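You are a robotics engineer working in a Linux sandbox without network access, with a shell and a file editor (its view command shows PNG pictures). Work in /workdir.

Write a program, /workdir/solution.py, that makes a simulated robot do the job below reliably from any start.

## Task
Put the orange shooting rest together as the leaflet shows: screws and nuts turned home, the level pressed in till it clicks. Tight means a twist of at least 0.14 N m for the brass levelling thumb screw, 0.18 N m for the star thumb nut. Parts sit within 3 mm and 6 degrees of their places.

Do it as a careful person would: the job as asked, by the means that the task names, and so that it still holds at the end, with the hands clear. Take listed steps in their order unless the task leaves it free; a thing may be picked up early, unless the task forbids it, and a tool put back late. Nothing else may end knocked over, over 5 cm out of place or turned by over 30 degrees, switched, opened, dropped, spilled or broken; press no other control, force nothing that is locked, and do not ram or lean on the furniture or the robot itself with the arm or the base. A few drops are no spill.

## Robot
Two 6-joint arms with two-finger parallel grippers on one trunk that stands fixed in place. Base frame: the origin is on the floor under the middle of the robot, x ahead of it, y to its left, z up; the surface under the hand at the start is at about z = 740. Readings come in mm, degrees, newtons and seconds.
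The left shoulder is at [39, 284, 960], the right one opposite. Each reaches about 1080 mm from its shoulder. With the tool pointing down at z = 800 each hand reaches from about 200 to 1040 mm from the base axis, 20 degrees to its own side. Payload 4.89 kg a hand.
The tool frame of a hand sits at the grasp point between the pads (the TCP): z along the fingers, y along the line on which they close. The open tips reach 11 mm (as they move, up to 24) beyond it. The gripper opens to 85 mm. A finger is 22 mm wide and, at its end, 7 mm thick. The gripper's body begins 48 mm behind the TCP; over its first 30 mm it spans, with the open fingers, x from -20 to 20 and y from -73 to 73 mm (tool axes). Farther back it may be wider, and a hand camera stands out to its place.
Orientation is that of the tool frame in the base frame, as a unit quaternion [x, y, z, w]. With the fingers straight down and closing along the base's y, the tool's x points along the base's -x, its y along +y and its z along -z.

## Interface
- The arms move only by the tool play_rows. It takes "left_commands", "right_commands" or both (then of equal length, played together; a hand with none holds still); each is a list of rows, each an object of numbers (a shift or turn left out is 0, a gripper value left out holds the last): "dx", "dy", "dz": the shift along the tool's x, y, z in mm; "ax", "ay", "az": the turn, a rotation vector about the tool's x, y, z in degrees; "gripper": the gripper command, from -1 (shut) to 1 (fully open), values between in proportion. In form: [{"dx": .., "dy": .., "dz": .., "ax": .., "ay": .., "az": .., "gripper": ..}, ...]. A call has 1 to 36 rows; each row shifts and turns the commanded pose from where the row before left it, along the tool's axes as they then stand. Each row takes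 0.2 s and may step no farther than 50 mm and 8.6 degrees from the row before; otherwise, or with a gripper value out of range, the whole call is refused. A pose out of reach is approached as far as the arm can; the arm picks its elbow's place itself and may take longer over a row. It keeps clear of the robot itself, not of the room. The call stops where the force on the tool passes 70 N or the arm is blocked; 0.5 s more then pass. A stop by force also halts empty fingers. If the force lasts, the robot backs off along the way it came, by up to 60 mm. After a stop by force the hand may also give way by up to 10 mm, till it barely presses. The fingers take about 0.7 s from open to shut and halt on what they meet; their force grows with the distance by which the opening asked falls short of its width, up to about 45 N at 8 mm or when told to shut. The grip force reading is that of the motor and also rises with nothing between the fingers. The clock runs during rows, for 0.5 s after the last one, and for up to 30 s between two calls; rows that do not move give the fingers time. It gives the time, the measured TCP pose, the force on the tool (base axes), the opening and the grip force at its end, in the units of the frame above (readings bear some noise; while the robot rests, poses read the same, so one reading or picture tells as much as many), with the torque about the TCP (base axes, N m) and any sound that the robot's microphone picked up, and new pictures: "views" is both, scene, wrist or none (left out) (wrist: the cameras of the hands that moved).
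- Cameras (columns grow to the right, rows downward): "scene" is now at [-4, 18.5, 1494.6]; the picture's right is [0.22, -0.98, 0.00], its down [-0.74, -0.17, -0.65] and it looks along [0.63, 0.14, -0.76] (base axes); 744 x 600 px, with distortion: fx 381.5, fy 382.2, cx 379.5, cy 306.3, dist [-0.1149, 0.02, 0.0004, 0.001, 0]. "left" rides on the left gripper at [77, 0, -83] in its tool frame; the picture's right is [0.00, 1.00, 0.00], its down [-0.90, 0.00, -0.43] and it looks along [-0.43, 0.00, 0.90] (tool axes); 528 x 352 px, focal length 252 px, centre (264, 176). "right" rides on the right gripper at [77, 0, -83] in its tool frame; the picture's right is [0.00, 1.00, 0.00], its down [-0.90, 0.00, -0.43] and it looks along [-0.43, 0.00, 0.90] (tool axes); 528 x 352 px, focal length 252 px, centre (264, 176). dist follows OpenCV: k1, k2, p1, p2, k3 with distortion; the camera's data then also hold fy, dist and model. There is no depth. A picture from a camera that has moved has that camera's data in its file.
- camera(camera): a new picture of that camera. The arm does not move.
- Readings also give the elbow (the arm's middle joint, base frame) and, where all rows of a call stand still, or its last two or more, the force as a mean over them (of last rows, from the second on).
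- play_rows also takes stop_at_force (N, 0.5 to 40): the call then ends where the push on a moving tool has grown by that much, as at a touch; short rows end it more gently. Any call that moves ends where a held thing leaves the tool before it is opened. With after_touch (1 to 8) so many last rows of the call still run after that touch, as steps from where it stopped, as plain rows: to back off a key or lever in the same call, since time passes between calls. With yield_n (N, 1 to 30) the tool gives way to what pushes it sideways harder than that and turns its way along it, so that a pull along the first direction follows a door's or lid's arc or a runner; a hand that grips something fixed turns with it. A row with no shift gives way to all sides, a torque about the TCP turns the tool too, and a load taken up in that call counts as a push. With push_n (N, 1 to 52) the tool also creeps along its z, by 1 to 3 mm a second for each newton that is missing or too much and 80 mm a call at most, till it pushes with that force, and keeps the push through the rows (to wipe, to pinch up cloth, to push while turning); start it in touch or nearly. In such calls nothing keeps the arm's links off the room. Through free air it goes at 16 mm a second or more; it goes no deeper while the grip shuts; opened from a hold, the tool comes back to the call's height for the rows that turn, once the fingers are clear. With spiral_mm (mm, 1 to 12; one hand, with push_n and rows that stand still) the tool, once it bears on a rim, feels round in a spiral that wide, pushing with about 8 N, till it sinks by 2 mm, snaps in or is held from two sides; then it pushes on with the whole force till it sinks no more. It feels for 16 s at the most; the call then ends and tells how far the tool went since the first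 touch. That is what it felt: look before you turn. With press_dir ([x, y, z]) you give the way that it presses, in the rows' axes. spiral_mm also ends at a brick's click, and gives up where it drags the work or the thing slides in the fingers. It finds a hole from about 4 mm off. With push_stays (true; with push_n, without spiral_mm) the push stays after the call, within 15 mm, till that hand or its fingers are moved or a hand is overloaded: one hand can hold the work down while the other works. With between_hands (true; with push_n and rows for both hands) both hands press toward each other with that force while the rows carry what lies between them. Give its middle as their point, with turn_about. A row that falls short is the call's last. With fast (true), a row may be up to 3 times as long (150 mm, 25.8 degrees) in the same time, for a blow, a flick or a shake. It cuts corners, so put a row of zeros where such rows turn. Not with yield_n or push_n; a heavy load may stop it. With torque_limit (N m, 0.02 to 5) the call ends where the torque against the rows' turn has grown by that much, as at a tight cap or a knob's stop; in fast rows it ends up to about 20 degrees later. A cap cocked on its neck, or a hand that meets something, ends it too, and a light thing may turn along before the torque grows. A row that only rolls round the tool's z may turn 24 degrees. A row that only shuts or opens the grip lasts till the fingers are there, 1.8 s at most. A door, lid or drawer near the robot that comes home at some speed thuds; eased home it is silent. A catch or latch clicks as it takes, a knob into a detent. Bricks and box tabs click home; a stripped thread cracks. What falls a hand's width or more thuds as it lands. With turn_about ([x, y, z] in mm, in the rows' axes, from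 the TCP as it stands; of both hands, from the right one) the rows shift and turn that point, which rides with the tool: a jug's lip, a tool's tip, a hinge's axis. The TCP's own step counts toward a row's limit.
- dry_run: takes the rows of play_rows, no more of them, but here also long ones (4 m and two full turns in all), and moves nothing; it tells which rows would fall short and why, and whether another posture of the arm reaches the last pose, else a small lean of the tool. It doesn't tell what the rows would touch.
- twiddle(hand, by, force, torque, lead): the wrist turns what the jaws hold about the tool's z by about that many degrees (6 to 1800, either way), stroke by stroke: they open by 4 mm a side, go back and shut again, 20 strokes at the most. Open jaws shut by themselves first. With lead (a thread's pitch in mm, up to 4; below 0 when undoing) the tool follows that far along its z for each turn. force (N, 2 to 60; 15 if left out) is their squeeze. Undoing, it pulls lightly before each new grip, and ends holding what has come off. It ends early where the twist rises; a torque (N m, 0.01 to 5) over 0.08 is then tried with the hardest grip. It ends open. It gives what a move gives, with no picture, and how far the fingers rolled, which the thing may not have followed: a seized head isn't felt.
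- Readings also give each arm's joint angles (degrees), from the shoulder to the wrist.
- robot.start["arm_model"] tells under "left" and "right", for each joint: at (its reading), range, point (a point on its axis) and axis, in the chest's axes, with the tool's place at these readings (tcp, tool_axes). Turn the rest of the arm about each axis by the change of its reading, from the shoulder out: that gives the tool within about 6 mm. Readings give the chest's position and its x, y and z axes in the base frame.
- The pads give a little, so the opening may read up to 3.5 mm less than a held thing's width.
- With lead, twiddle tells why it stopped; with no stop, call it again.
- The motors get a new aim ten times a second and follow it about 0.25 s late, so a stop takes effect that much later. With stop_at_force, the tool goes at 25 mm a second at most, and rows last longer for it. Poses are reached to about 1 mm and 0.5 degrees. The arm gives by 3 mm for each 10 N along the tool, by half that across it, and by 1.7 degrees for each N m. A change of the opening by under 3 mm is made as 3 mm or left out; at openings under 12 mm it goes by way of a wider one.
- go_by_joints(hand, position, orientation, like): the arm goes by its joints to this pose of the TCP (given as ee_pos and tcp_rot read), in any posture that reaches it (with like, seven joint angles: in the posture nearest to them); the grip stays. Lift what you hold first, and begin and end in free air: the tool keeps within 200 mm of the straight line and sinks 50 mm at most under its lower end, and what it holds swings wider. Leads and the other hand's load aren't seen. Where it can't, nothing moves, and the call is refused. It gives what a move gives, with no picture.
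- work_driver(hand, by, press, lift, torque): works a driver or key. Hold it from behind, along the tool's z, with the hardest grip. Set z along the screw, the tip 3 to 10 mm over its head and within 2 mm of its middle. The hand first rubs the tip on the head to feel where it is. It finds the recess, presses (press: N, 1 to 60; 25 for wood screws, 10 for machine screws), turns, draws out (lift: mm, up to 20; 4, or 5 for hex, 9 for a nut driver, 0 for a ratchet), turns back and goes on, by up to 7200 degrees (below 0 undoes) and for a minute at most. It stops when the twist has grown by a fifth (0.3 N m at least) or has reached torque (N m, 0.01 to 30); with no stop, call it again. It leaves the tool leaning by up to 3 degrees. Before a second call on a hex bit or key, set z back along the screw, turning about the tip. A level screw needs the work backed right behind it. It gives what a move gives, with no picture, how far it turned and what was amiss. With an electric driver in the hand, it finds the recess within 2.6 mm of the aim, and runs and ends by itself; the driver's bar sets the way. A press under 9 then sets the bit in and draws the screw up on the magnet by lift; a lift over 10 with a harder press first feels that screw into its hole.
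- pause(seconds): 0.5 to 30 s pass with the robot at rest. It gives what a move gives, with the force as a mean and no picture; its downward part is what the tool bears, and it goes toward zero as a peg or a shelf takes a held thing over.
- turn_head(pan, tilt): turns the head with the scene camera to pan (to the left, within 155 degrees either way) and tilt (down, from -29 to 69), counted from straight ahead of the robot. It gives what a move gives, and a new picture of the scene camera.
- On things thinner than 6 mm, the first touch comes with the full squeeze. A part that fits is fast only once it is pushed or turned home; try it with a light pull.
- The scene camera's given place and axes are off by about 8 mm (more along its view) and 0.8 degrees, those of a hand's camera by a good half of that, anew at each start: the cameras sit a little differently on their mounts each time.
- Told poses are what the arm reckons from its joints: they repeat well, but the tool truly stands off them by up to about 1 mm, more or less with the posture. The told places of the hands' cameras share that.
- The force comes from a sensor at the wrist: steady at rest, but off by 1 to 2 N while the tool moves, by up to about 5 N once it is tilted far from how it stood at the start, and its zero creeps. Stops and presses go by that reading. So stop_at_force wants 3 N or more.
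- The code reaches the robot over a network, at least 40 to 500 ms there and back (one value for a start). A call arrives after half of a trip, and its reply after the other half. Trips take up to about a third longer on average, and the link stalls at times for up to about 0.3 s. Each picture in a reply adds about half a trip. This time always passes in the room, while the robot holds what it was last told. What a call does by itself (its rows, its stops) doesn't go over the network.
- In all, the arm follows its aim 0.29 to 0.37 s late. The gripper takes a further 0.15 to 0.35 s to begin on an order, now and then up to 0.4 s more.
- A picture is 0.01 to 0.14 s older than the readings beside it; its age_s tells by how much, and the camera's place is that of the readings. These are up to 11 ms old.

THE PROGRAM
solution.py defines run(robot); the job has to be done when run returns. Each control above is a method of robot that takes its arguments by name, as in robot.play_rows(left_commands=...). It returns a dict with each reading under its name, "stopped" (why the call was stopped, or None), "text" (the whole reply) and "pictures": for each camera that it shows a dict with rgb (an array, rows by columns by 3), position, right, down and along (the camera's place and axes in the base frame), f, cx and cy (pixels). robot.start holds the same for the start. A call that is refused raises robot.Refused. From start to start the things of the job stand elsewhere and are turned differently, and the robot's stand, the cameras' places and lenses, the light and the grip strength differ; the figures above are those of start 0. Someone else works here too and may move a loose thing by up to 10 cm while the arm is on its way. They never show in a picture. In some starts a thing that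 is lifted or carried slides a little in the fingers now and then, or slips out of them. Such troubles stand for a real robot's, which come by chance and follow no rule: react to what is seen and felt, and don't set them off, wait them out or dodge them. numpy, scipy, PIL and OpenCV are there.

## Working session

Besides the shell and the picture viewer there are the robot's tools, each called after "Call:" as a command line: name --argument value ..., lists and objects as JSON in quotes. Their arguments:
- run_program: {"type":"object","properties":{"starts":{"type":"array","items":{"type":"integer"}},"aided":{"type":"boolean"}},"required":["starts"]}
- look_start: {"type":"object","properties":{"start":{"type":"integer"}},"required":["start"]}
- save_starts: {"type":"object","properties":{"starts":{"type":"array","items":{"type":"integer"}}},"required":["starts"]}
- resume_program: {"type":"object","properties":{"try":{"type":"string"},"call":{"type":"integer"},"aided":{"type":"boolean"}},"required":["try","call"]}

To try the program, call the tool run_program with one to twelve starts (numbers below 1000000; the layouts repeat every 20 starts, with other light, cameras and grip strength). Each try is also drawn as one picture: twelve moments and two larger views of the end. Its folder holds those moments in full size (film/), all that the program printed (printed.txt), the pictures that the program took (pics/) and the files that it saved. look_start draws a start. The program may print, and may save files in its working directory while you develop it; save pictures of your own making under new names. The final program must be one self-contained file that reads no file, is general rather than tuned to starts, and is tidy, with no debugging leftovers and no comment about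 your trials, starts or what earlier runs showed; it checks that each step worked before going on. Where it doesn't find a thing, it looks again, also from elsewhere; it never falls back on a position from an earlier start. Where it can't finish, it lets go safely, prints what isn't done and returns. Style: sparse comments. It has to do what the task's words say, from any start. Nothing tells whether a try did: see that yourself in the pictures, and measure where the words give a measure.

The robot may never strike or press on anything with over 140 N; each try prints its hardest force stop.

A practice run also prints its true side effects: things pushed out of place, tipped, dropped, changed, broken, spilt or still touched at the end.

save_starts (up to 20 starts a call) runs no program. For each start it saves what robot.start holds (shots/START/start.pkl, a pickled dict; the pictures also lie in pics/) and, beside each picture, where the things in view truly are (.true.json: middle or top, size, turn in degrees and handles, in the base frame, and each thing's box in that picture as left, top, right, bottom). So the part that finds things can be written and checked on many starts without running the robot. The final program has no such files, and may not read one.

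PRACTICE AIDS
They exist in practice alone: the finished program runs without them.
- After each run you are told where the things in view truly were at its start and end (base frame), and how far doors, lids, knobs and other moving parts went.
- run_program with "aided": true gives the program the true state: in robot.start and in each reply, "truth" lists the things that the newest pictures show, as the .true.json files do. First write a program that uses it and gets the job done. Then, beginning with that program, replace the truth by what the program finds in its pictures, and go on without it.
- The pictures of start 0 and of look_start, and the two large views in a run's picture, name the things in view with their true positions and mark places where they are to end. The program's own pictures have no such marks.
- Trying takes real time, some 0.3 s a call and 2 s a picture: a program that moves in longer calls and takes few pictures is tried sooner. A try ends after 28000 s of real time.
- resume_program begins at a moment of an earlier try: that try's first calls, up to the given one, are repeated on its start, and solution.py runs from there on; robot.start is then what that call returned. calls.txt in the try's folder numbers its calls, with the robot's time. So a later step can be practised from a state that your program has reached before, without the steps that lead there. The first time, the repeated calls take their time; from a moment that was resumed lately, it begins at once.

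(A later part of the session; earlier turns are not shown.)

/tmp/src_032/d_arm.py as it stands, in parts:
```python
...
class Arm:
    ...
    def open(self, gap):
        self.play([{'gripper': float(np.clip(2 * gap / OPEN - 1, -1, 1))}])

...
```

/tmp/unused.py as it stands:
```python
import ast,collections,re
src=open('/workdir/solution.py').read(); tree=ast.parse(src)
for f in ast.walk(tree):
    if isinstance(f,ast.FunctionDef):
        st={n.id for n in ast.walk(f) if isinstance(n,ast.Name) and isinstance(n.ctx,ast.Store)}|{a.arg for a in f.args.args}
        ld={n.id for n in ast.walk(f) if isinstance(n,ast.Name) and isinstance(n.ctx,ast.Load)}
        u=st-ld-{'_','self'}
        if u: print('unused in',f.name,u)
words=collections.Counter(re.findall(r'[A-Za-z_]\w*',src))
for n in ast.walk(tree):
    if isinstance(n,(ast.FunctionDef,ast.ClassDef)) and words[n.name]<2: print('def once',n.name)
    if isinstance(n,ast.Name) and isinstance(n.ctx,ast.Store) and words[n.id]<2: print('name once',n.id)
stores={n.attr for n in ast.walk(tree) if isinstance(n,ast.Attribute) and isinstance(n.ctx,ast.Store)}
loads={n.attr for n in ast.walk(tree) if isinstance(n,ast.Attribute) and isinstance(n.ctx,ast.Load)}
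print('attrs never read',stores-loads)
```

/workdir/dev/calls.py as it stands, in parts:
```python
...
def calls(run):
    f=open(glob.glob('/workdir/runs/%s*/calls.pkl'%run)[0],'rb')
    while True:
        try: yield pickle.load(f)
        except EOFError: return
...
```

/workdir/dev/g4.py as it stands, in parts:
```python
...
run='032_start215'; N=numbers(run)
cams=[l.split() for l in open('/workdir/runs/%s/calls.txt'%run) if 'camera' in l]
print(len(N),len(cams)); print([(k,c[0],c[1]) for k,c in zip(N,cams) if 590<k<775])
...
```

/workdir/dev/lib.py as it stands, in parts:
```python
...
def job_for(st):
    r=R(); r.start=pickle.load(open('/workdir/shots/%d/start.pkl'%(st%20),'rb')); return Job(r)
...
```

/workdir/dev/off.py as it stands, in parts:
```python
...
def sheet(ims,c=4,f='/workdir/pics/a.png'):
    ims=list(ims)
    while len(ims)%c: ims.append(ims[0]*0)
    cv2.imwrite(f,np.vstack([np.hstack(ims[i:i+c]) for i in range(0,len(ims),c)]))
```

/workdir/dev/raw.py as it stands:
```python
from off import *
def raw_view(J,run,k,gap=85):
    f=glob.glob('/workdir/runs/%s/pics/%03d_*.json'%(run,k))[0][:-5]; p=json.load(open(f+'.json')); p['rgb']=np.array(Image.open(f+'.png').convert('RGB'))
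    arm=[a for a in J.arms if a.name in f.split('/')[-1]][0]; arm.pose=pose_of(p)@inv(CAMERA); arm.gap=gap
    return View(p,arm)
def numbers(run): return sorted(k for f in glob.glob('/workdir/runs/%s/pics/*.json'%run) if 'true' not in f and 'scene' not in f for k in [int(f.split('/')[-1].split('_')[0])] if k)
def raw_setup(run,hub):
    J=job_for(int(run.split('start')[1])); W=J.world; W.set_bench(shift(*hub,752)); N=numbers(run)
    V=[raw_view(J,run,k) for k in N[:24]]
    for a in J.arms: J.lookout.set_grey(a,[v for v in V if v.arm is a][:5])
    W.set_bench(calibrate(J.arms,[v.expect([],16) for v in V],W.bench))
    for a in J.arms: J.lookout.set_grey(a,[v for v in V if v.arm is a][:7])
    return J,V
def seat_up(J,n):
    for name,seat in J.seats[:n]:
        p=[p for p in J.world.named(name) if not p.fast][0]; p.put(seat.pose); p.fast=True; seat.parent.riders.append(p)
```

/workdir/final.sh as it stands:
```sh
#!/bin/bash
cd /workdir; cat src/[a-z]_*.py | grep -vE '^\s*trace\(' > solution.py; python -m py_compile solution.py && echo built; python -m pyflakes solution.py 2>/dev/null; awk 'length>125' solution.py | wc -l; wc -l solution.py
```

Call:
run_program --starts '[200,301,302,305,310,312,315,318]'

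```text
start 200: the program ran to its end; ended at 2348 s after 673 calls; force stops 0; side effects: none; picture: runs/034_start200/film.png
truly, at the start (base frame, mm): brass thrust ring middle [630.0, 335.0, 764.0], turned -90.0 degrees; height wheel middle [640.0, 455.0, 767.0], turned -90.0 degrees; square column middle [744.0, 309.0, 803.0], turned 143.0 degrees; black bag cradle middle [734.0, -224.0, 779.0], turned 10.0 degrees; red tipped stop pin middle [760.0, 465.0, 798.0], turned -90.0 degrees; steel side jaw middle [464.0, -57.0, 759.0], turned -30.0 degrees; white nylon washer middle [595.0, -265.0, 765.0], turned -90.0 degrees; steel side jaw middle [477.0, -159.0, 762.0], turned -18.0 degrees; white nylon washer middle [540.0, -265.0, 765.0], turned -90.0 degrees; leather sand bag middle [725.0, -60.0, 780.0], turned 0.0 degrees; brass levelling thumb screw middle [459.0, 470.0, 751.0], turned 143.0 degrees; brass levelling thumb screw middle [455.0, 525.0, 751.0], turned -21.0 degrees; brass levelling thumb screw middle [438.0, 156.0, 755.0], turned -124.0 degrees; round spirit level middle [480.0, 225.0, 749.0], turned 88.0 degrees; star thumb nut middle [470.0, 352.0, 756.0], turned -28.0 degrees; star thumb nut middle [478.0, 3.0, 756.0], turned 58.0 degrees
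truly, at the end (base frame, mm): brass thrust ring middle [673.0, 122.0, 810.0], turned -107.0 degrees; height wheel middle [672.0, 111.0, 819.0], turned -92.0 degrees; square column middle [672.0, 122.0, 823.0], turned -91.0 degrees; black bag cradle middle [700.0, 121.0, 869.0], turned -91.0 degrees; red tipped stop pin middle [748.0, 120.0, 918.0], turned -121.0 degrees; steel side jaw middle [670.0, 57.0, 892.0], turned -91.0 degrees; steel side jaw middle [674.0, 187.0, 892.0], turned 89.0 degrees; leather sand bag middle [672.0, 122.0, 906.0], turned -91.0 degrees; brass levelling thumb screw middle [733.0, 12.0, 777.0], turned -161.0 degrees; brass levelling thumb screw middle [547.0, 125.0, 777.0], turned -128.0 degrees; brass levelling thumb screw middle [737.0, 229.0, 776.0], turned -163.0 degrees; round spirit level middle [597.0, 123.0, 798.0], turned 71.0 degrees; star thumb nut middle [671.0, 54.0, 901.0], turned -61.0 degrees; star thumb nut middle [674.0, 190.0, 901.0], turned 51.0 degrees; patch tin middle [565.0, 740.0, 767.0], turned -90.0 degrees; brass rod guide middle [565.0, 645.0, 767.0], turned -90.0 degrees

start 301: the program ran to its end; ended at 2258 s after 720 calls; force stops 0; side effects: none; picture: runs/034_start301/film.png
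truly, at the start (base frame, mm): brass thrust ring middle [580.0, 235.0, 764.0], turned -90.0 degrees; height wheel middle [590.0, 355.0, 767.0], turned -90.0 degrees; square column middle [726.0, 182.0, 799.0], turned -96.0 degrees; black bag cradle middle [694.0, -314.0, 782.0], turned 116.0 degrees; red tipped stop pin middle [710.0, 365.0, 798.0], turned -90.0 degrees; steel side jaw middle [413.0, -3.0, 760.0], turned 139.0 degrees; white nylon washer middle [545.0, -365.0, 765.0], turned -90.0 degrees; steel side jaw middle [454.0, -259.0, 766.0], turned 15.0 degrees; white nylon washer middle [490.0, -365.0, 765.0], turned -90.0 degrees; leather sand bag middle [656.0, -144.0, 780.0], turned 179.0 degrees; brass levelling thumb screw middle [418.0, 317.0, 751.0], turned -90.0 degrees; brass levelling thumb screw middle [413.0, 377.0, 751.0], turned -100.0 degrees; brass levelling thumb screw middle [447.0, 155.0, 756.0], turned 106.0 degrees; round spirit level middle [406.0, 206.0, 749.0], turned 158.0 degrees; star thumb nut middle [455.0, 197.0, 768.0], turned -93.0 degrees; star thumb nut middle [430.0, -135.0, 756.0], turned 169.0 degrees
truly, at the end (base frame, mm): brass thrust ring middle [625.0, 20.0, 810.0], turned -121.0 degrees; height wheel middle [625.0, 9.0, 819.0], turned -91.0 degrees; square column middle [625.0, 20.0, 823.0], turned -90.0 degrees; black bag cradle middle [652.0, 20.0, 869.0], turned -91.0 degrees; red tipped stop pin middle [701.0, 19.0, 918.0], turned -106.0 degrees; steel side jaw middle [626.0, 85.0, 892.0], turned 89.0 degrees; white nylon washer middle [625.0, 88.0, 883.0], turned 15.0 degrees; steel side jaw middle [624.0, -45.0, 892.0], turned -91.0 degrees; white nylon washer middle [624.0, -47.0, 883.0], turned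 15.0 degrees; leather sand bag middle [625.0, 20.0, 906.0], turned -91.0 degrees; brass levelling thumb screw middle [500.0, 21.0, 777.0], turned -131.0 degrees; brass levelling thumb screw middle [686.0, -89.0, 777.0], turned 80.0 degrees; brass levelling thumb screw middle [688.0, 128.0, 777.0], turned 6.0 degrees; round spirit level middle [550.0, 21.0, 798.0], turned 138.0 degrees; star thumb nut middle [626.0, 88.0, 901.0], turned -96.0 degrees; star thumb nut middle [624.0, -48.0, 901.0], turned 155.0 degrees

start 302: the program ran to its end; ended at 2420 s after 684 calls; force stops 0; side effects: none; picture: runs/034_start302/film.png
truly, at the start (base frame, mm): brass thrust ring middle [730.0, 335.0, 764.0], turned -90.0 degrees; height wheel middle [740.0, 455.0, 767.0], turned -90.0 degrees; square column middle [801.0, 344.0, 799.0], turned 27.0 degrees; black bag cradle middle [840.0, -267.0, 784.0], turned 172.0 degrees; red tipped stop pin middle [860.0, 465.0, 798.0], turned -90.0 degrees; steel side jaw middle [584.0, -144.0, 762.0], turned -3.0 degrees; white nylon washer middle [695.0, -265.0, 765.0], turned -90.0 degrees; steel side jaw middle [561.0, -243.0, 754.0], turned -164.0 degrees; white nylon washer middle [640.0, -265.0, 765.0], turned -90.0 degrees; leather sand bag middle [825.0, -60.0, 780.0], turned 0.0 degrees; brass levelling thumb screw middle [557.0, 474.0, 751.0], turned -98.0 degrees; brass levelling thumb screw middle [570.0, 220.0, 755.0], turned -99.0 degrees; brass levelling thumb screw middle [564.0, 499.0, 755.0], turned -2.0 degrees; round spirit level middle [550.0, 25.0, 749.0], turned -72.0 degrees; star thumb nut middle [567.0, 292.0, 756.0], turned 28.0 degrees; star thumb nut middle [587.0, 102.0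, 756.0], turned 48.0 degrees
truly, at the end (base frame, mm): brass thrust ring middle [775.0, 120.0, 810.0], turned -106.0 degrees; height wheel middle [775.0, 110.0, 819.0], turned -91.0 degrees; square column middle [774.0, 120.0, 823.0], turned 0.0 degrees; black bag cradle middle [802.0, 120.0, 869.0], turned -90.0 degrees; red tipped stop pin middle [850.0, 120.0, 918.0], turned -121.0 degrees; steel side jaw middle [775.0, 185.0, 892.0], turned 90.0 degrees; steel side jaw middle [774.0, 56.0, 892.0], turned -91.0 degrees; leather sand bag middle [775.0, 120.0, 906.0], turned -91.0 degrees; brass levelling thumb screw middle [837.0, 228.0, 777.0], turned -88.0 degrees; brass levelling thumb screw middle [837.0, 12.0, 777.0], turned 56.0 degrees; brass levelling thumb screw middle [650.0, 120.0, 777.0], turned -177.0 degrees; round spirit level middle [700.0, 120.0, 798.0], turned -59.0 degrees; star thumb nut middle [774.0, 53.0, 901.0], turned 16.0 degrees; star thumb nut middle [775.0, 189.0, 901.0], turned 52.0 degrees; patch tin middle [665.0, 740.0, 767.0], turned -90.0 degrees; brass rod guide middle [665.0, 645.0, 767.0], turned -90.0 degrees
A setback: the washer cannot be put there as it is held.

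start 305: the program ran to its end; ended at 2266 s after 674 calls; force stops 0; side effects: none; picture: runs/034_start305/film.png
truly, at the start (base frame, mm): brass thrust ring middle [680.0, 335.0, 764.0], turned -90.0 degrees; height wheel middle [690.0, 455.0, 767.0], turned -90.0 degrees; square column middle [830.0, 262.0, 772.0], turned 51.0 degrees; black bag cradle middle [806.0, -209.0, 782.0], turned -113.0 degrees; red tipped stop pin middle [810.0, 465.0, 798.0], turned -90.0 degrees; steel side jaw middle [537.0, -195.0, 764.0], turned -104.0 degrees; white nylon washer middle [645.0, -265.0, 765.0], turned -90.0 degrees; steel side jaw middle [497.0, -136.0, 754.0], turned -89.0 degrees; white nylon washer middle [590.0, -265.0, 765.0], turned -90.0 degrees; leather sand bag middle [775.0, -60.0, 780.0], turned 0.0 degrees; brass levelling thumb screw middle [503.0, 495.0, 751.0], turned -79.0 degrees; brass levelling thumb screw middle [497.0, 166.0, 751.0], turned 60.0 degrees; brass levelling thumb screw middle [502.0, 285.0, 755.0], turned 45.0 degrees; round spirit level middle [509.0, 188.0, 749.0], turned 30.0 degrees; star thumb nut middle [529.0, 389.0, 756.0], turned 82.0 degrees; star thumb nut middle [480.0, -55.0, 756.0], turned -161.0 degrees
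truly, at the end (base frame, mm): brass thrust ring middle [724.0, 119.0, 810.0], turned -106.0 degrees; height wheel middle [725.0, 109.0, 819.0], turned -91.0 degrees; square column middle [724.0, 120.0, 823.0], turned 179.0 degrees; black bag cradle middle [752.0, 120.0, 869.0], turned -90.0 degrees; red tipped stop pin middle [801.0, 120.0, 918.0], turned -120.0 degrees; steel side jaw middle [724.0, 55.0, 892.0], turned -91.0 degrees; steel side jaw middle [725.0, 185.0, 892.0], turned 89.0 degrees; leather sand bag middle [726.0, 121.0, 906.0], turned -91.0 degrees; brass levelling thumb screw middle [788.0, 228.0, 776.0], turned 176.0 degrees; brass levelling thumb screw middle [600.0, 121.0, 777.0], turned 80.0 degrees; brass levelling thumb screw middle [786.0, 11.0, 777.0], turned 64.0 degrees; round spirit level middle [650.0, 120.0, 798.0], turned 29.0 degrees; star thumb nut middle [725.0, 188.0, 901.0], turned 52.0 degrees; star thumb nut middle [724.0, 52.0, 901.0], turned -133.0 degrees; patch tin middle [615.0, 740.0, 767.0], turned -90.0 degrees; brass rod guide middle [615.0, 645.0, 767.0], turned -90.0 degrees
A setback: the washer cannot be put there as it is held.

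start 310: the program ran to its end; ended at 2253 s after 745 calls; force stops 0; side effects: none; picture: runs/034_start310/film.png
truly, at the start (base frame, mm): brass thrust ring middle [580.0, 235.0, 764.0], turned -90.0 degrees; height wheel middle [590.0, 355.0, 767.0], turned -90.0 degrees; square column middle [711.0, 200.0, 799.0], turned 21.0 degrees; black bag cradle middle [672.0, -390.0, 786.0], turned -99.0 degrees; red tipped stop pin middle [710.0, 365.0, 798.0], turned -90.0 degrees; steel side jaw middle [429.0, -112.0, 762.0], turned 161.0 degrees; white nylon washer middle [545.0, -365.0, 765.0], turned -90.0 degrees; steel side jaw middle [432.0, -343.0, 763.0], turned 122.0 degrees; white nylon washer middle [490.0, -365.0, 765.0], turned -90.0 degrees; leather sand bag middle [675.0, -160.0, 780.0], turned 0.0 degrees; brass levelling thumb screw middle [403.0, 204.0, 751.0], turned -109.0 degrees; brass levelling thumb screw middle [512.0, 271.0, 767.0], turned 76.0 degrees; brass levelling thumb screw middle [388.0, 122.0, 751.0], turned 109.0 degrees; round spirit level middle [429.0, 382.0, 749.0], turned 98.0 degrees; star thumb nut middle [530.0, -159.0, 768.0], turned 101.0 degrees; star thumb nut middle [426.0, -233.0, 756.0], turned -146.0 degrees
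truly, at the end (base frame, mm): brass thrust ring middle [624.0, 20.0, 810.0], turned -125.0 degrees; height wheel middle [625.0, 10.0, 819.0], turned -91.0 degrees; square column middle [625.0, 20.0, 823.0], turned -2.0 degrees; black bag cradle middle [652.0, 20.0, 869.0], turned -90.0 degrees; red tipped stop pin middle [701.0, 20.0, 918.0], turned -107.0 degrees; steel side jaw middle [626.0, 85.0, 892.0], turned 89.0 degrees; steel side jaw middle [624.0, -45.0, 892.0], turned -90.0 degrees; leather sand bag middle [624.0, 20.0, 906.0], turned 89.0 degrees; brass levelling thumb screw middle [687.0, -88.0, 777.0], turned -132.0 degrees; brass levelling thumb screw middle [500.0, 21.0, 777.0], turned -70.0 degrees; brass levelling thumb screw middle [688.0, 128.0, 777.0], turned 170.0 degrees; round spirit level middle [550.0, 21.0, 798.0], turned 69.0 degrees; star thumb nut middle [625.0, 88.0, 901.0], turned 51.0 degrees; star thumb nut middle [624.0, -48.0, 901.0], turned -130.0 degrees; patch tin middle [515.0, 640.0, 767.0], turned -90.0 degrees; brass rod guide middle [515.0, 545.0, 767.0], turned -90.0 degrees
A setback: the screw slipped out of the fingers.
A setback: the nut slipped out of the fingers.

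start 312: the program ran to its end; ended at 2395 s after 776 calls; force stops 0; side effects: none; picture: runs/034_start312/film.png
truly, at the start (base frame, mm): brass thrust ring middle [680.0, 235.0, 764.0], turned -90.0 degrees; height wheel middle [690.0, 355.0, 767.0], turned -90.0 degrees; square column middle [814.0, 189.0, 799.0], turned 39.0 degrees; black bag cradle middle [809.0, -363.0, 783.0], turned 175.0 degrees; red tipped stop pin middle [810.0, 365.0, 798.0], turned -90.0 degrees; steel side jaw middle [479.0, 4.0, 754.0], turned -104.0 degrees; white nylon washer middle [645.0, -365.0, 765.0], turned -90.0 degrees; steel side jaw middle [482.0, -203.0, 754.0], turned 136.0 degrees; white nylon washer middle [590.0, -365.0, 765.0], turned -90.0 degrees; leather sand bag middle [708.0, -201.0, 780.0], turned -166.0 degrees; brass levelling thumb screw middle [500.0, 178.0, 755.0], turned 20.0 degrees; brass levelling thumb screw middle [475.0, 140.0, 751.0], turned -105.0 degrees; brass levelling thumb screw middle [530.0, 123.0, 754.0], turned -166.0 degrees; round spirit level middle [628.0, 180.0, 761.0], turned -94.0 degrees; star thumb nut middle [610.0, 304.0, 768.0], turned -69.0 degrees; star thumb nut middle [512.0, 251.0, 756.0], turned 111.0 degrees
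truly, at the end (base frame, mm): brass thrust ring middle [725.0, 20.0, 810.0], turned -105.0 degrees; height wheel middle [725.0, 10.0, 819.0], turned -91.0 degrees; square column middle [725.0, 21.0, 823.0], turned -1.0 degrees; black bag cradle middle [753.0, 20.0, 869.0], turned -91.0 degrees; red tipped stop pin middle [801.0, 20.0, 918.0], turned -106.0 degrees; steel side jaw middle [726.0, 86.0, 892.0], turned 89.0 degrees; steel side jaw middle [724.0, -44.0, 892.0], turned -91.0 degrees; leather sand bag middle [725.0, 22.0, 906.0], turned -91.0 degrees; brass levelling thumb screw middle [788.0, 128.0, 777.0], turned -25.0 degrees; brass levelling thumb screw middle [600.0, 21.0, 777.0], turned -145.0 degrees; brass levelling thumb screw middle [787.0, -88.0, 777.0], turned -176.0 degrees; round spirit level middle [650.0, 20.0, 798.0], turned -106.0 degrees; star thumb nut middle [724.0, -47.0, 901.0], turned -131.0 degrees; star thumb nut middle [726.0, 89.0, 901.0], turned 47.0 degrees; patch tin middle [615.0, 640.0, 767.0], turned -90.0 degrees; brass rod guide middle [615.0, 545.0, 767.0], turned -90.0 degrees
A setback: the screw slipped out of the fingers.

start 315: the program ran to its end; ended at 3226 s after 1053 calls; force stops 0; side effects: none; picture: runs/034_start315/film.png
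truly, at the start (base frame, mm): brass thrust ring middle [680.0, 235.0, 764.0], turned -90.0 degrees; height wheel middle [690.0, 355.0, 767.0], turned -90.0 degrees; square column middle [800.0, 205.0, 801.0], turned 119.0 degrees; black bag cradle middle [827.0, -310.0, 781.0], turned 166.0 degrees; red tipped stop pin middle [810.0, 365.0, 798.0], turned -90.0 degrees; steel side jaw middle [520.0, -206.0, 761.0], turned -123.0 degrees; white nylon washer middle [645.0, -365.0, 765.0], turned -90.0 degrees; steel side jaw middle [530.0, -413.0, 761.0], turned -6.0 degrees; white nylon washer middle [590.0, -365.0, 765.0], turned -90.0 degrees; leather sand bag middle [776.0, -150.0, 780.0], turned 4.0 degrees; brass levelling thumb screw middle [483.0, 338.0, 751.0], turned -89.0 degrees; brass levelling thumb screw middle [519.0, 214.0, 751.0], turned 53.0 degrees; brass levelling thumb screw middle [605.0, 273.0, 767.0], turned -149.0 degrees; round spirit level middle [513.0, -66.0, 749.0], turned -99.0 degrees; star thumb nut middle [498.0, 265.0, 756.0], turned -97.0 degrees; star thumb nut middle [550.0, 142.0, 768.0], turned -72.0 degrees
truly, at the end (base frame, mm): height wheel middle [725.0, 10.0, 819.0], turned -91.0 degrees; square column middle [725.0, 20.0, 823.0], turned -180.0 degrees; black bag cradle middle [753.0, 21.0, 869.0], turned -90.0 degrees; red tipped stop pin middle [802.0, 21.0, 918.0], turned -122.0 degrees; steel side jaw middle [726.0, 86.0, 892.0], turned 90.0 degrees; steel side jaw middle [727.0, -44.0, 892.0], turned -90.0 degrees; leather sand bag middle [727.0, 20.0, 906.0], turned 90.0 degrees; brass levelling thumb screw middle [788.0, 129.0, 776.0], turned -177.0 degrees; brass levelling thumb screw middle [787.0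, -88.0, 777.0], turned 155.0 degrees; brass levelling thumb screw middle [600.0, 21.0, 777.0], turned 169.0 degrees; round spirit level middle [650.0, 21.0, 798.0], turned -102.0 degrees; star thumb nut middle [726.0, -47.0, 901.0], turned 85.0 degrees; star thumb nut middle [725.0, 89.0, 901.0], turned -95.0 degrees; patch tin middle [615.0, 640.0, 767.0], turned -90.0 degrees; brass rod guide middle [615.0, 545.0, 767.0], turned -90.0 degrees; red spout cap middle [710.0, 645.0, 772.0], turned -90.0 degrees
A setback: the jaw slipped out of the fingers.
A setback: the jaw slipped out of the fingers.
A setback: the nut slipped out of the fingers.
A setback: the nut slipped out of the fingers.

start 318: the program ran to its end; ended at 2145 s after 608 calls; force stops 0; side effects: none; picture: runs/034_start318/film.png
truly, at the start (base frame, mm): brass thrust ring middle [630.0, 335.0, 764.0], turned -90.0 degrees; height wheel middle [640.0, 455.0, 767.0], turned -90.0 degrees; square column middle [706.0, 297.0, 799.0], turned -132.0 degrees; black bag cradle middle [745.0, -296.0, 783.0], turned 161.0 degrees; red tipped stop pin middle [760.0, 465.0, 798.0], turned -90.0 degrees; steel side jaw middle [517.0, -70.0, 766.0], turned -78.0 degrees; white nylon washer middle [595.0, -265.0, 765.0], turned -90.0 degrees; steel side jaw middle [466.0, -283.0, 754.0], turned 28.0 degrees; white nylon washer middle [540.0, -265.0, 765.0], turned -90.0 degrees; leather sand bag middle [750.0, -84.0, 780.0], turned -65.0 degrees; brass levelling thumb screw middle [455.0, 461.0, 751.0], turned 33.0 degrees; brass levelling thumb screw middle [475.0, 386.0, 751.0], turned 55.0 degrees; brass levelling thumb screw middle [449.0, 346.0, 751.0], turned 4.0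 degrees; round spirit level middle [476.0, 147.0, 749.0], turned 20.0 degrees; star thumb nut middle [470.0, 46.0, 756.0], turned 107.0 degrees; star thumb nut middle [438.0, 270.0, 756.0], turned 49.0 degrees
truly, at the end (base frame, mm): brass thrust ring middle [675.0, 120.0, 810.0], turned -105.0 degrees; height wheel middle [675.0, 109.0, 819.0], turned -90.0 degrees; square column middle [675.0, 120.0, 823.0], turned -90.0 degrees; black bag cradle middle [703.0, 120.0, 869.0], turned -90.0 degrees; red tipped stop pin middle [751.0, 119.0, 918.0], turned -120.0 degrees; steel side jaw middle [676.0, 185.0, 892.0], turned 90.0 degrees; steel side jaw middle [674.0, 55.0, 892.0], turned -90.0 degrees; leather sand bag middle [676.0, 120.0, 906.0], turned -90.0 degrees; brass levelling thumb screw middle [550.0, 120.0, 777.0], turned -9.0 degrees; brass levelling thumb screw middle [738.0, 228.0, 777.0], turned -127.0 degrees; brass levelling thumb screw middle [737.0, 11.0, 777.0], turned -179.0 degrees; round spirit level middle [600.0, 120.0, 798.0], turned 21.0 degrees; star thumb nut middle [675.0, 188.0, 901.0], turned 120.0 degrees; star thumb nut middle [675.0, 52.0, 901.0], turned 19.0 degrees; patch tin middle [565.0, 740.0, 767.0], turned -90.0 degrees; brass rod guide middle [565.0, 645.0, 767.0], turned -90.0 degrees
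```

```bash
cd /workdir && cat dev/lg.sh; for r in 302 305; do n=$(grep -n TROUBLE runs/034_start$r/log.txt | head -1 | cut -d: -f1); sed -n "$((n-9)),$((n+14))p" runs/034_start$r/log.txt | cut -c1-210; echo; done; grep -n "guide" runs/034_start200/log.txt | awk '{print}' | cut -c1-90 | awk -F'[][]' '{split($2,a," "); if (a[1]^2+a[2]^2>1.2) print}'
```

```text
#!/bin/bash
# lg.sh RUN a b [grep]
awk -v a=$2 -v b=$3 '$1>=a && $1<=b' /workdir/runs/$1*/log.txt | grep -E "${4:-.}" | sed -E "s/'press_dir': \[[^]]*\],? ?//; s/\| anew.*(true)/\1/; s/ +/ /g; s/the (left|right) tool went since the first touch/went/; s/it sank and bears again, or is held from two sides/sank/" | cut -c1-${W:-190}
449 1524 guide [-0.   0.1  0.2] [0.2 0.4 0.1] 
449 1524 SEATED washer [ -0.1  68.5 130.9] tilt 1 yaw 0 misfit 0.7 0.8 [0.6 0.2 0.4] 
449 1524 === checkpoint step 11 call 449 pics 101 cpu 60 rss 388
454 1538   study washer kept 214 0.65 [ -79.9 -384.9   12.3] tilt 3 yaw 0 | anew 229 0.68 [ -79.7 -384.9   11.9] tilt 5 yaw -59 
454 1538 MOVE washer right w 20 lean 0 tilt 5>1 from [ -79.7 -384.9   11.9] tilt 5 yaw 0 to [ -0.  -66.9 131.1] tilt 1 yaw 90 
457 1544 reach washer q 0.73 [ 0.3  0.2 -0. ] 
462 1556    . play r 1  [ 692.9 -264.9  784.6] F [-0.2  0.2  0.3] gap 19.9 
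465 1566 still washer q 0.47 [-0.4 -0.  -0.3] [0.  0.6 0. ] 
465 1566 SLID? washer q 0.66 [ 0.2 -0.1 -1.3] [-0.3  6.8  0. ] 
465 1566 TROUBLE A setback: the washer cannot be put there as it is held.
468 1580    . play r 23 {'stop_at_force': 4.0} [ 692.5 -264.8  784.6] F [0.1 0.6 0.3] gap 19.9 STOP12 touch
468 1580 height 1.3 0.0 5
477 1598 guide [-0.6 -0.7  0.1] [0.  0.  0.1] q 0.70
511 1662 missing
515 1670   study washer kept 215 0.66 [ -79.7 -384.6   12.1] tilt 0 yaw 0 | anew 225 0.68 [ -79.7 -384.5   12.1] tilt 6 yaw -62 
515 1670 MOVE washer right w 20 lean 0 tilt 0>1 from [ -79.7 -384.6   12.1] tilt 0 yaw 0 to [ -0.5 -67.6 131.2] tilt 1 yaw 90 
518 1675 reach washer q 0.73 [-0.1  0.2  0.1] 
525 1689    . play r 1  [ 694.5 -265.6  785.7] F [-0.4  0.   0.4] gap 19.9 
528 1700 still washer q 0.74 [-0.2 -0.3 -0.2] [ 0.1  0.3 -0. ] 
528 1700 guide [ 0.6  0.5 -0.3] [ 0.   0.1 -0.1] 
528 1700 guide [ 0.1  0.  -0.1] [-0.2 -0.3 -0. ] 
532 1710    . play r 32 {'stop_at_force': 4.0} [774.5  51.8 904. ] F [-0.5  0.5  1. ] gap 19.9 STOP24 touch
532 1710 height 0.1 5.6 16.6
539 1724   study washer kept 191 0.67 [  0.3 -67.7 130.2] tilt 0 yaw 0 | anew 197 0.68 [  0.3 -67.7 130.3] tilt 1 yaw -14 

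431 1392 guide [0.  0.1 0. ] [ 0.1 -0.2 -0. ] 
431 1392 SEATED washer [  1.1  68.5 130.3] tilt 0 yaw 0 misfit 1.0 0.1 [-0.3  0.9 -0.2] 
431 1392 === checkpoint step 11 call 431 pics 97 cpu 53 rss 389
436 1407   study washer kept 233 0.73 [ -79.6 -384.9   11.8] tilt 3 yaw 0 | anew 240 0.75 [ -79.5 -384.8   11.7] tilt 3 yaw -150 
436 1407 MOVE washer right w 20 lean 0 tilt 3>0 from [ -79.6 -384.9   11.8] tilt 3 yaw 0 to [ -0.9 -67.8 131.1] tilt 0 yaw 90 
439 1412 reach washer q 0.75 [0.  0.4 0. ] 
448 1427    . play r 1  [ 643.9 -264.1  786. ] F [-0.7  0.3 -0.9] gap 19.9 
451 1437 still washer q -0.14 [-0.1 -0.  -0.1] [ 0. -0. -0.] 
451 1437 SLID? washer q 0.60 [ 0.  -0.2 -5.1] [-0. -0. -0.] 
451 1437 TROUBLE A setback: the washer cannot be put there as it is held.
454 1450    . play r 23 {'stop_at_force': 4.0} [ 643.7 -264.9  782.2] F [-0.6  0.2  0.2] gap 19.3 STOP12 touch
454 1450 height 0.9 0.0 5
463 1474 guide [-0.5 -0.4 -0. ] [ 0.  -0.   0.1] q 0.73
497 1534 missing
501 1541   study washer kept 225 0.70 [ -80.1 -384.6   12. ] tilt 0 yaw 0 | anew 233 0.72 [ -80.1 -384.5   11.9] tilt 3 yaw -150 
501 1541 MOVE washer right w 20 lean 0 tilt 0>0 from [ -80.1 -384.6   12. ] tilt 0 yaw 0 to [ -1.2 -68.2 131. ] tilt 0 yaw 90 
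504 1546 reach washer q 0.75 [-0.1 -0.   0.1] 
512 1559    . play r 1  [ 643.7 -265.4  786.3] F [-0.2  0.1  0.1] gap 19.6 
515 1569 still washer q 0.59 [-1.  -0.4 -0.8] [ 0.   0.3 -0. ] 
515 1569 guide [ 0.6 -0.  -0.1] [0.  0.1 0.1] 
515 1569 guide [ 0.1  0.1 -0.4] [ 0.5 -0.2  0.1] 
519 1578    . play r 32 {'stop_at_force': 4.0} [722.9  51.1 904.8] F [0.1 1.5 0.8] gap 19.6 STOP23 touch
519 1578 height 0.9 5.6 16.6
526 1592   study washer kept 162 0.63 [ -1.2 -69.1 129.8] tilt 1 yaw 0 | anew 176 0.66 [ -1.1 -69.1 129.8] tilt 3 yaw -106 

30:110 410 guide [1.4 1.1 0. ] [-0.  -0.   1.3] 
38:123 450 guide [-5.8 -0.4  0. ] [ 0.1  0.  -2.1] 
233:567 1919 guide [ 3.2  0.1 -0.2] [-0.   0.  -1.9] 
```

View /workdir/runs/032_start200/film.png

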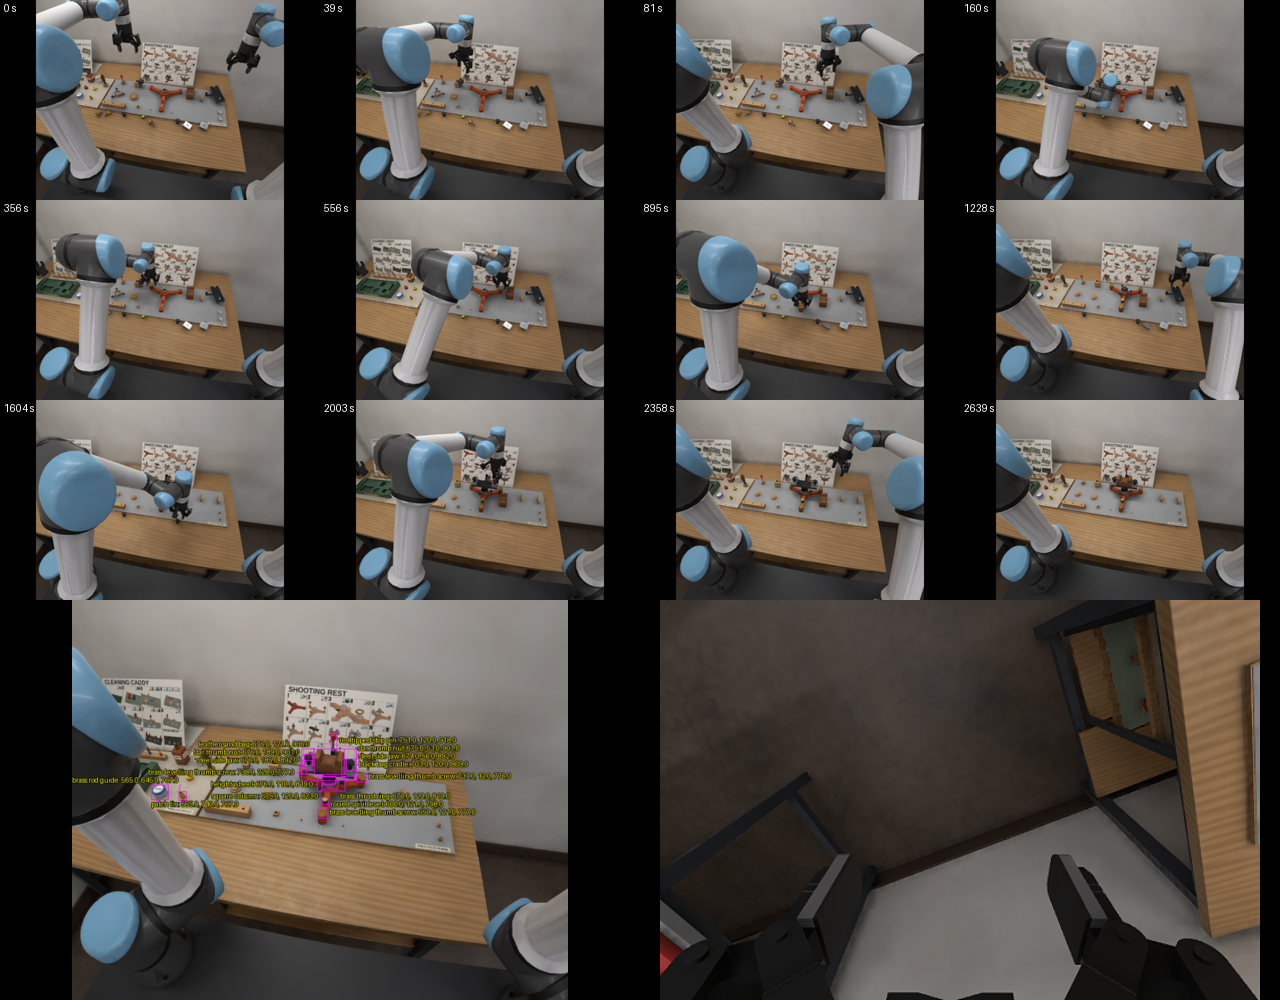

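```bash
cd /workdir && W=230 dev/lg.sh 034_start200 92 126 | cut -c1-230; echo; W=230 dev/lg.sh 034_start200 545 570; cat runs/032_start200/printed.txt; awk '{c[$4]++} $4=="twiddle"{printf "%s:%d ",$1,$2}' runs/032_start200/calls.txt; tail -1 runs/032_start200/calls.txt
```

```text
95 375 study screw kept 378 0.62 [-233.7 363.9 -7.6] tilt 72 yaw -37 | anew 374 0.62 [-233.6 363.9 -7.9] tilt 72 yaw -41 
95 375 MOVE screw left w 30 lean 60 tilt 18>60 from [-233.6 363.9 -8.5] tilt 72 yaw -37 to [ 62.9 -108. 1. ] tilt 0 yaw -0 
98 383 reach screw q 0.69 [-0. -0.2 -0.1] 
106 398 . play l 1 [473.2 455.3 772.5] F [ 0.3 -0.5 1.2] gap 28.8 
110 410 still screw q 0.47 [-0. -0.1 0. ] [-0. 0.8 -0.1] 
110 410 guide [1.4 1.1 0. ] [-0. -0. 1.3] 
114 416 . play l 36 {'stop_at_force': 4.0} [725. 4.2 826.9] F [-0.6 0.1 1.4] gap 28.8 STOP9 touch
114 416 height 24.7 7.5 25
115 418 . play l 6 {'push_n': 8, } [725.2 4.5 821.8] F [-2.2 -1.1 2.8] gap 28.8 
115 418 height 19.5
116 437 . play l 2 {'push_n': 8, 'spiral_mm': 4} [719.8 5.5 809.3] F [ 7.8 -0.8 1.8] gap 28.8 went: [-5.5, 1.3, -0.9]
116 437 height 7.6
123 450 study screw kept 378 0.70 [ 59.2 -106.6 8.7] tilt 2 yaw -0 | anew 382 0.70 [ 59. -106.6 8.7] tilt 1 yaw -49 
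123 450 guide [-5.8 -0.4 0. ] [ 0.1 0. -2.1] 
123 450 SEATED screw [ 59.2 -106.6 8.7] tilt 2 yaw -0 misfit 7.7 1.6 [0.6 0.8 7.7] 
123 450 MOVE screw left w 30 lean 0 tilt 0>0 from [ 58.4 -107.2 8.7] tilt 0 yaw -0 to [ 58.4 -107.2 8.7] tilt 0 yaw -0 
126 456 reach screw q 0.71 [-0.2 -0. -0. ] 

546 1696 . play l 30 {'stop_at_force': 4.0} [672.9 190.5 938. ] F [-0.3 -0.8 -0.7] gap 28.1 STOP14 touch
546 1696 height 6.2 5.5 13.6
547 1715 . twid l 0 {'hand': 'left', 'by': 240, 'force': 20, 'torque': 0.25, 'lead': 1.0} [672.4 189.9 936.6] F [ 0.6 -0.7 -0.7] gap 42.0 fingers rolled: 240.0 | strokes: 3
549 1735 . twid l 0 {'hand': 'left', 'by': 240, 'force': 20, 'torque': 0.25, 'lead': 1.0} [674.2 189.4 937.7] F [ 0.2 0.1 -0.3] gap 42.0 fingers rolled: 240.0 | strokes: 3
550 1763 . twid l 0 {'hand': 'left', 'by': 240, 'force': 20, 'torque': 0.25, 'lead': 1.0} [674.7 189.7 936.8] F [ 0. -1. -0.9] gap 42.0 fingers rolled: 240.0 | strokes: 3
551 1782 . twid l 0 {'hand': 'left', 'by': 240, 'force': 20, 'torque': 0.25, 'lead': 1.0} [675.7 188.9 936.7] F [-0.1 -0.3 -0.5] gap 42.0 fingers rolled: 240.0 | strokes: 3
553 1802 . twid l 0 {'hand': 'left', 'by': 240, 'force': 20, 'torque': 0.25, 'lead': 1.0} [674.1 189.8 935.1] F [-0.7 -0.6 -0.7] gap 42.0 fingers rolled: 240.0 | strokes: 3
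554 1829 . twid l 0 {'hand': 'left', 'by': 240, 'force': 20, 'torque': 0.25, 'lead': 1.0} [675.1 189.6 933.8] F [-0.2 -0.8 -0.3] gap 42.0 fingers rolled: 240.0 | strokes: 3
556 1849 . twid l 0 {'hand': 'left', 'by': 240, 'force': 20, 'torque': 0.25, 'lead': 1.0} [674.8 188.9 935.5] F [-0.1 -0.6 -1.3] gap 42.0 fingers rolled: 240.0 | strokes: 3
557 1869 . twid l 0 {'hand': 'left', 'by': 240, 'force': 20, 'torque': 0.25, 'lead': 1.0} [675.6 189. 936. ] F [-0.2 -0.1 -1.1] gap 42.0 fingers rolled: 240.0 | strokes: 3
559 1897 . twid l 0 {'hand': 'left', 'by': 240, 'force': 20, 'torque': 0.25, 'lead': 1.0} [674.8 189.3 933.8] F [ 0.2 -0.8 -0.5] gap 42.0 fingers rolled: 240.0 | strokes: 3
560 1910 . twid l 0 {'hand': 'left', 'by': 240, 'force': 20, 'torque': 0.25, 'lead': 1.0} [675.7 189.9 934.4] F [-0.3 0. -1. ] gap 42.0 fingers rolled: 9.0 | strokes: 2 | stopped: the twist at the wrist rose to the torque asked fo
562 1913 turned 2280.0 6.2 True
567 1919 study nut kept 92 0.18 [ -1.6 70.9 132.9] tilt 1 yaw -90 | anew 273 0.57 [ 1.6 69.9 132.5] tilt 1 yaw -42 
567 1919 guide [ 3.2 0.1 -0.2] [-0. 0. -1.9] 
567 1919 guide [ 0.1 0. -0.1] [ 0. -0.2 -0.1] 
567 1919 SEATED nut [ 1.6 69.9 132.5] tilt 1 yaw -42 misfit 0.4 21.2 [ 0.4 0.4 -0.1] 
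567 1919 === checkpoint step 13 call 567 pics 123 cpu 61 rss 392
A setback: no clear way for the left arm.
A setback: no clear way for the left arm.
A setback: no clear way for the right arm.
The shooting rest is put together.
89:242 90:295 91:356 138:502 139:556 140:617 189:779 190:832 191:894 519:1656 520:1675 521:1702 523:1723 525:1744 526:1772 528:1793 530:1814 531:1841 533:1855 564:1935 565:1954 567:1983 569:2003 571:2024 573:2054 575:2075 577:2095 579:2125 581:2139 822 2638.6 s play_rows
```

```bash
cd /workdir/dev && cat > g5.py <<'EOF'
from raw import *
run='032_start200'; N=numbers(run); J=job_for(200)
cams=[l.split() for l in open('/workdir/runs/%s/calls.txt'%run) if 'camera' in l]
ims=[]
for k,c in zip(N,cams):
    if int(c[0])>582:
        v=raw_view(J,run,k); im=cv2.resize((255*np.clip(v.image[:,:,::-1],0,1)**1.5).astype(np.uint8),None,fx=.3,fy=.3,interpolation=cv2.INTER_AREA)[::-1,::-1].copy()
        cv2.putText(im,'%s %s %d'%(c[0],v.arm.name[0],k),(3,12),0,0.4,(0,255,255),1); ims.append(im)
sheet(ims,9)
EOF
python g5.py
```

```text
(no output)
```

View /workdir/pics/a.png

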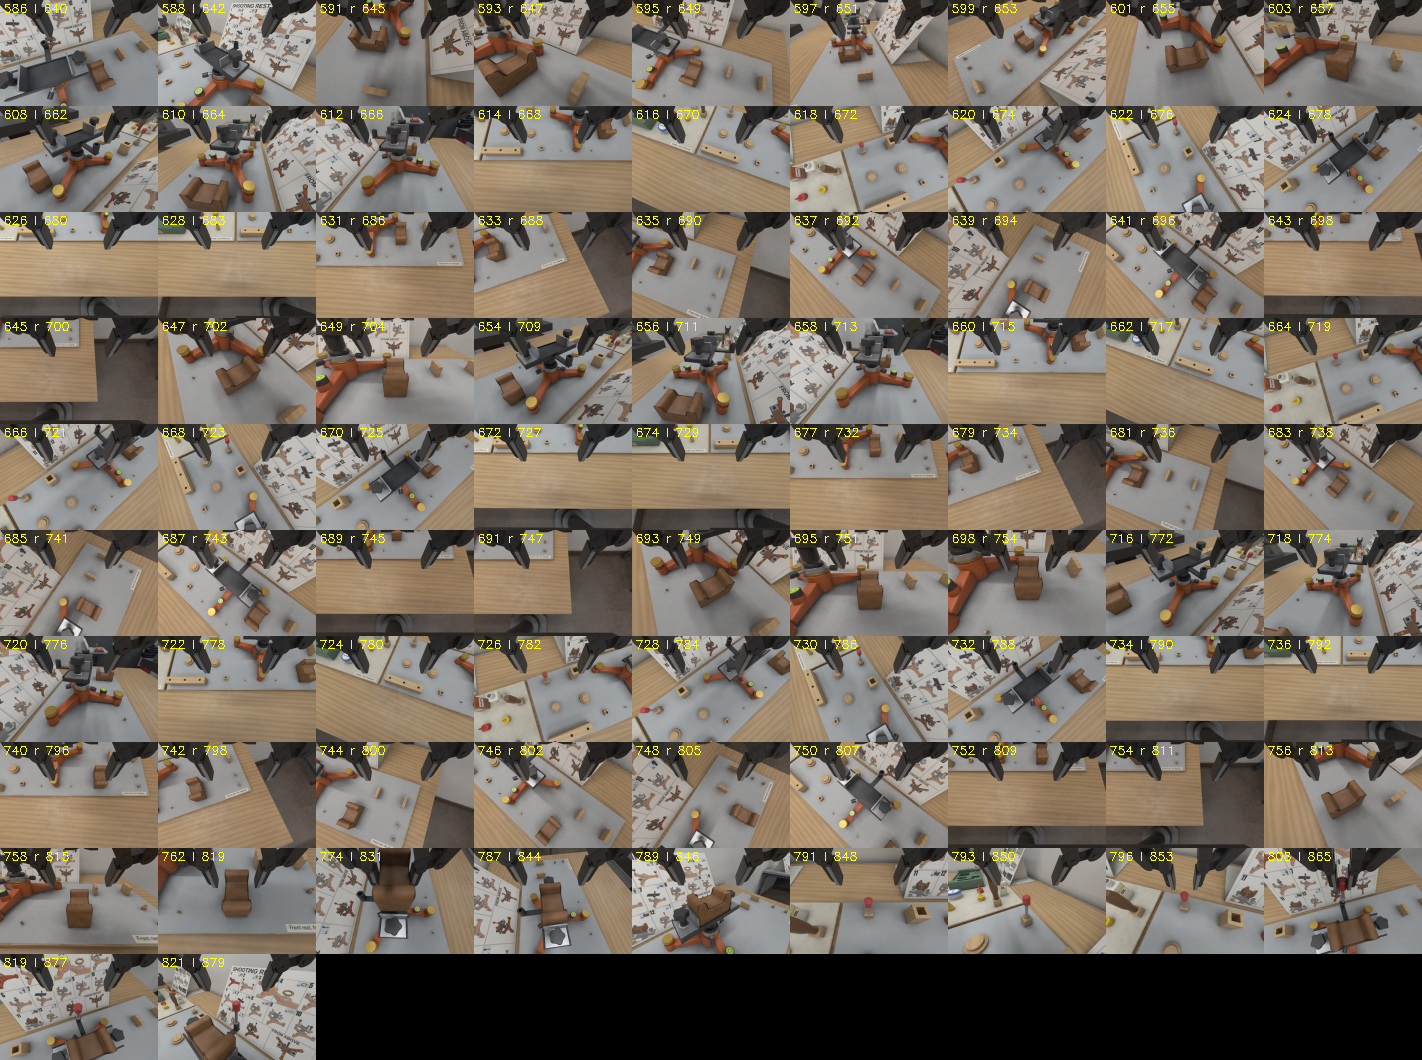

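```bash
cd /workdir && ./final.sh && md5sum solution.py && awk 'length>120' solution.py | wc -l && python /tmp/unused.py; grep -n "trace\|open(\|pickle\|truth" solution.py | grep -v "arm.open\|self.open\|def open\|)\.open(" ; head -24 solution.py; cp solution.py /tmp/final_035.py; cp -r src /tmp/src_035
```

```text
built
0
2121 solution.py
b52e5aab01a773510b6a5b284679956f  solution.py
0
def once run
attrs never read set()
"""Puts the shooting rest together, step by step as its leaflet shows.

Lengths are in mm, angles in degrees, poses are 4 x 4 matrices in the robot's base frame.
Parts are found by fitting solid models of them to pictures from the hand cameras.
"""
import contextlib
import copy
import functools
import itertools
import re

import cv2
import numpy as np
from numpy.lib.stride_tricks import sliding_window_view
from scipy import ndimage
from scipy.spatial.transform import Rotation

X, Y, Z = np.eye(3)


# ---------------------------------------------------------------- geometry

def norm(v):
    return np.linalg.norm(v, axis=-1)
```

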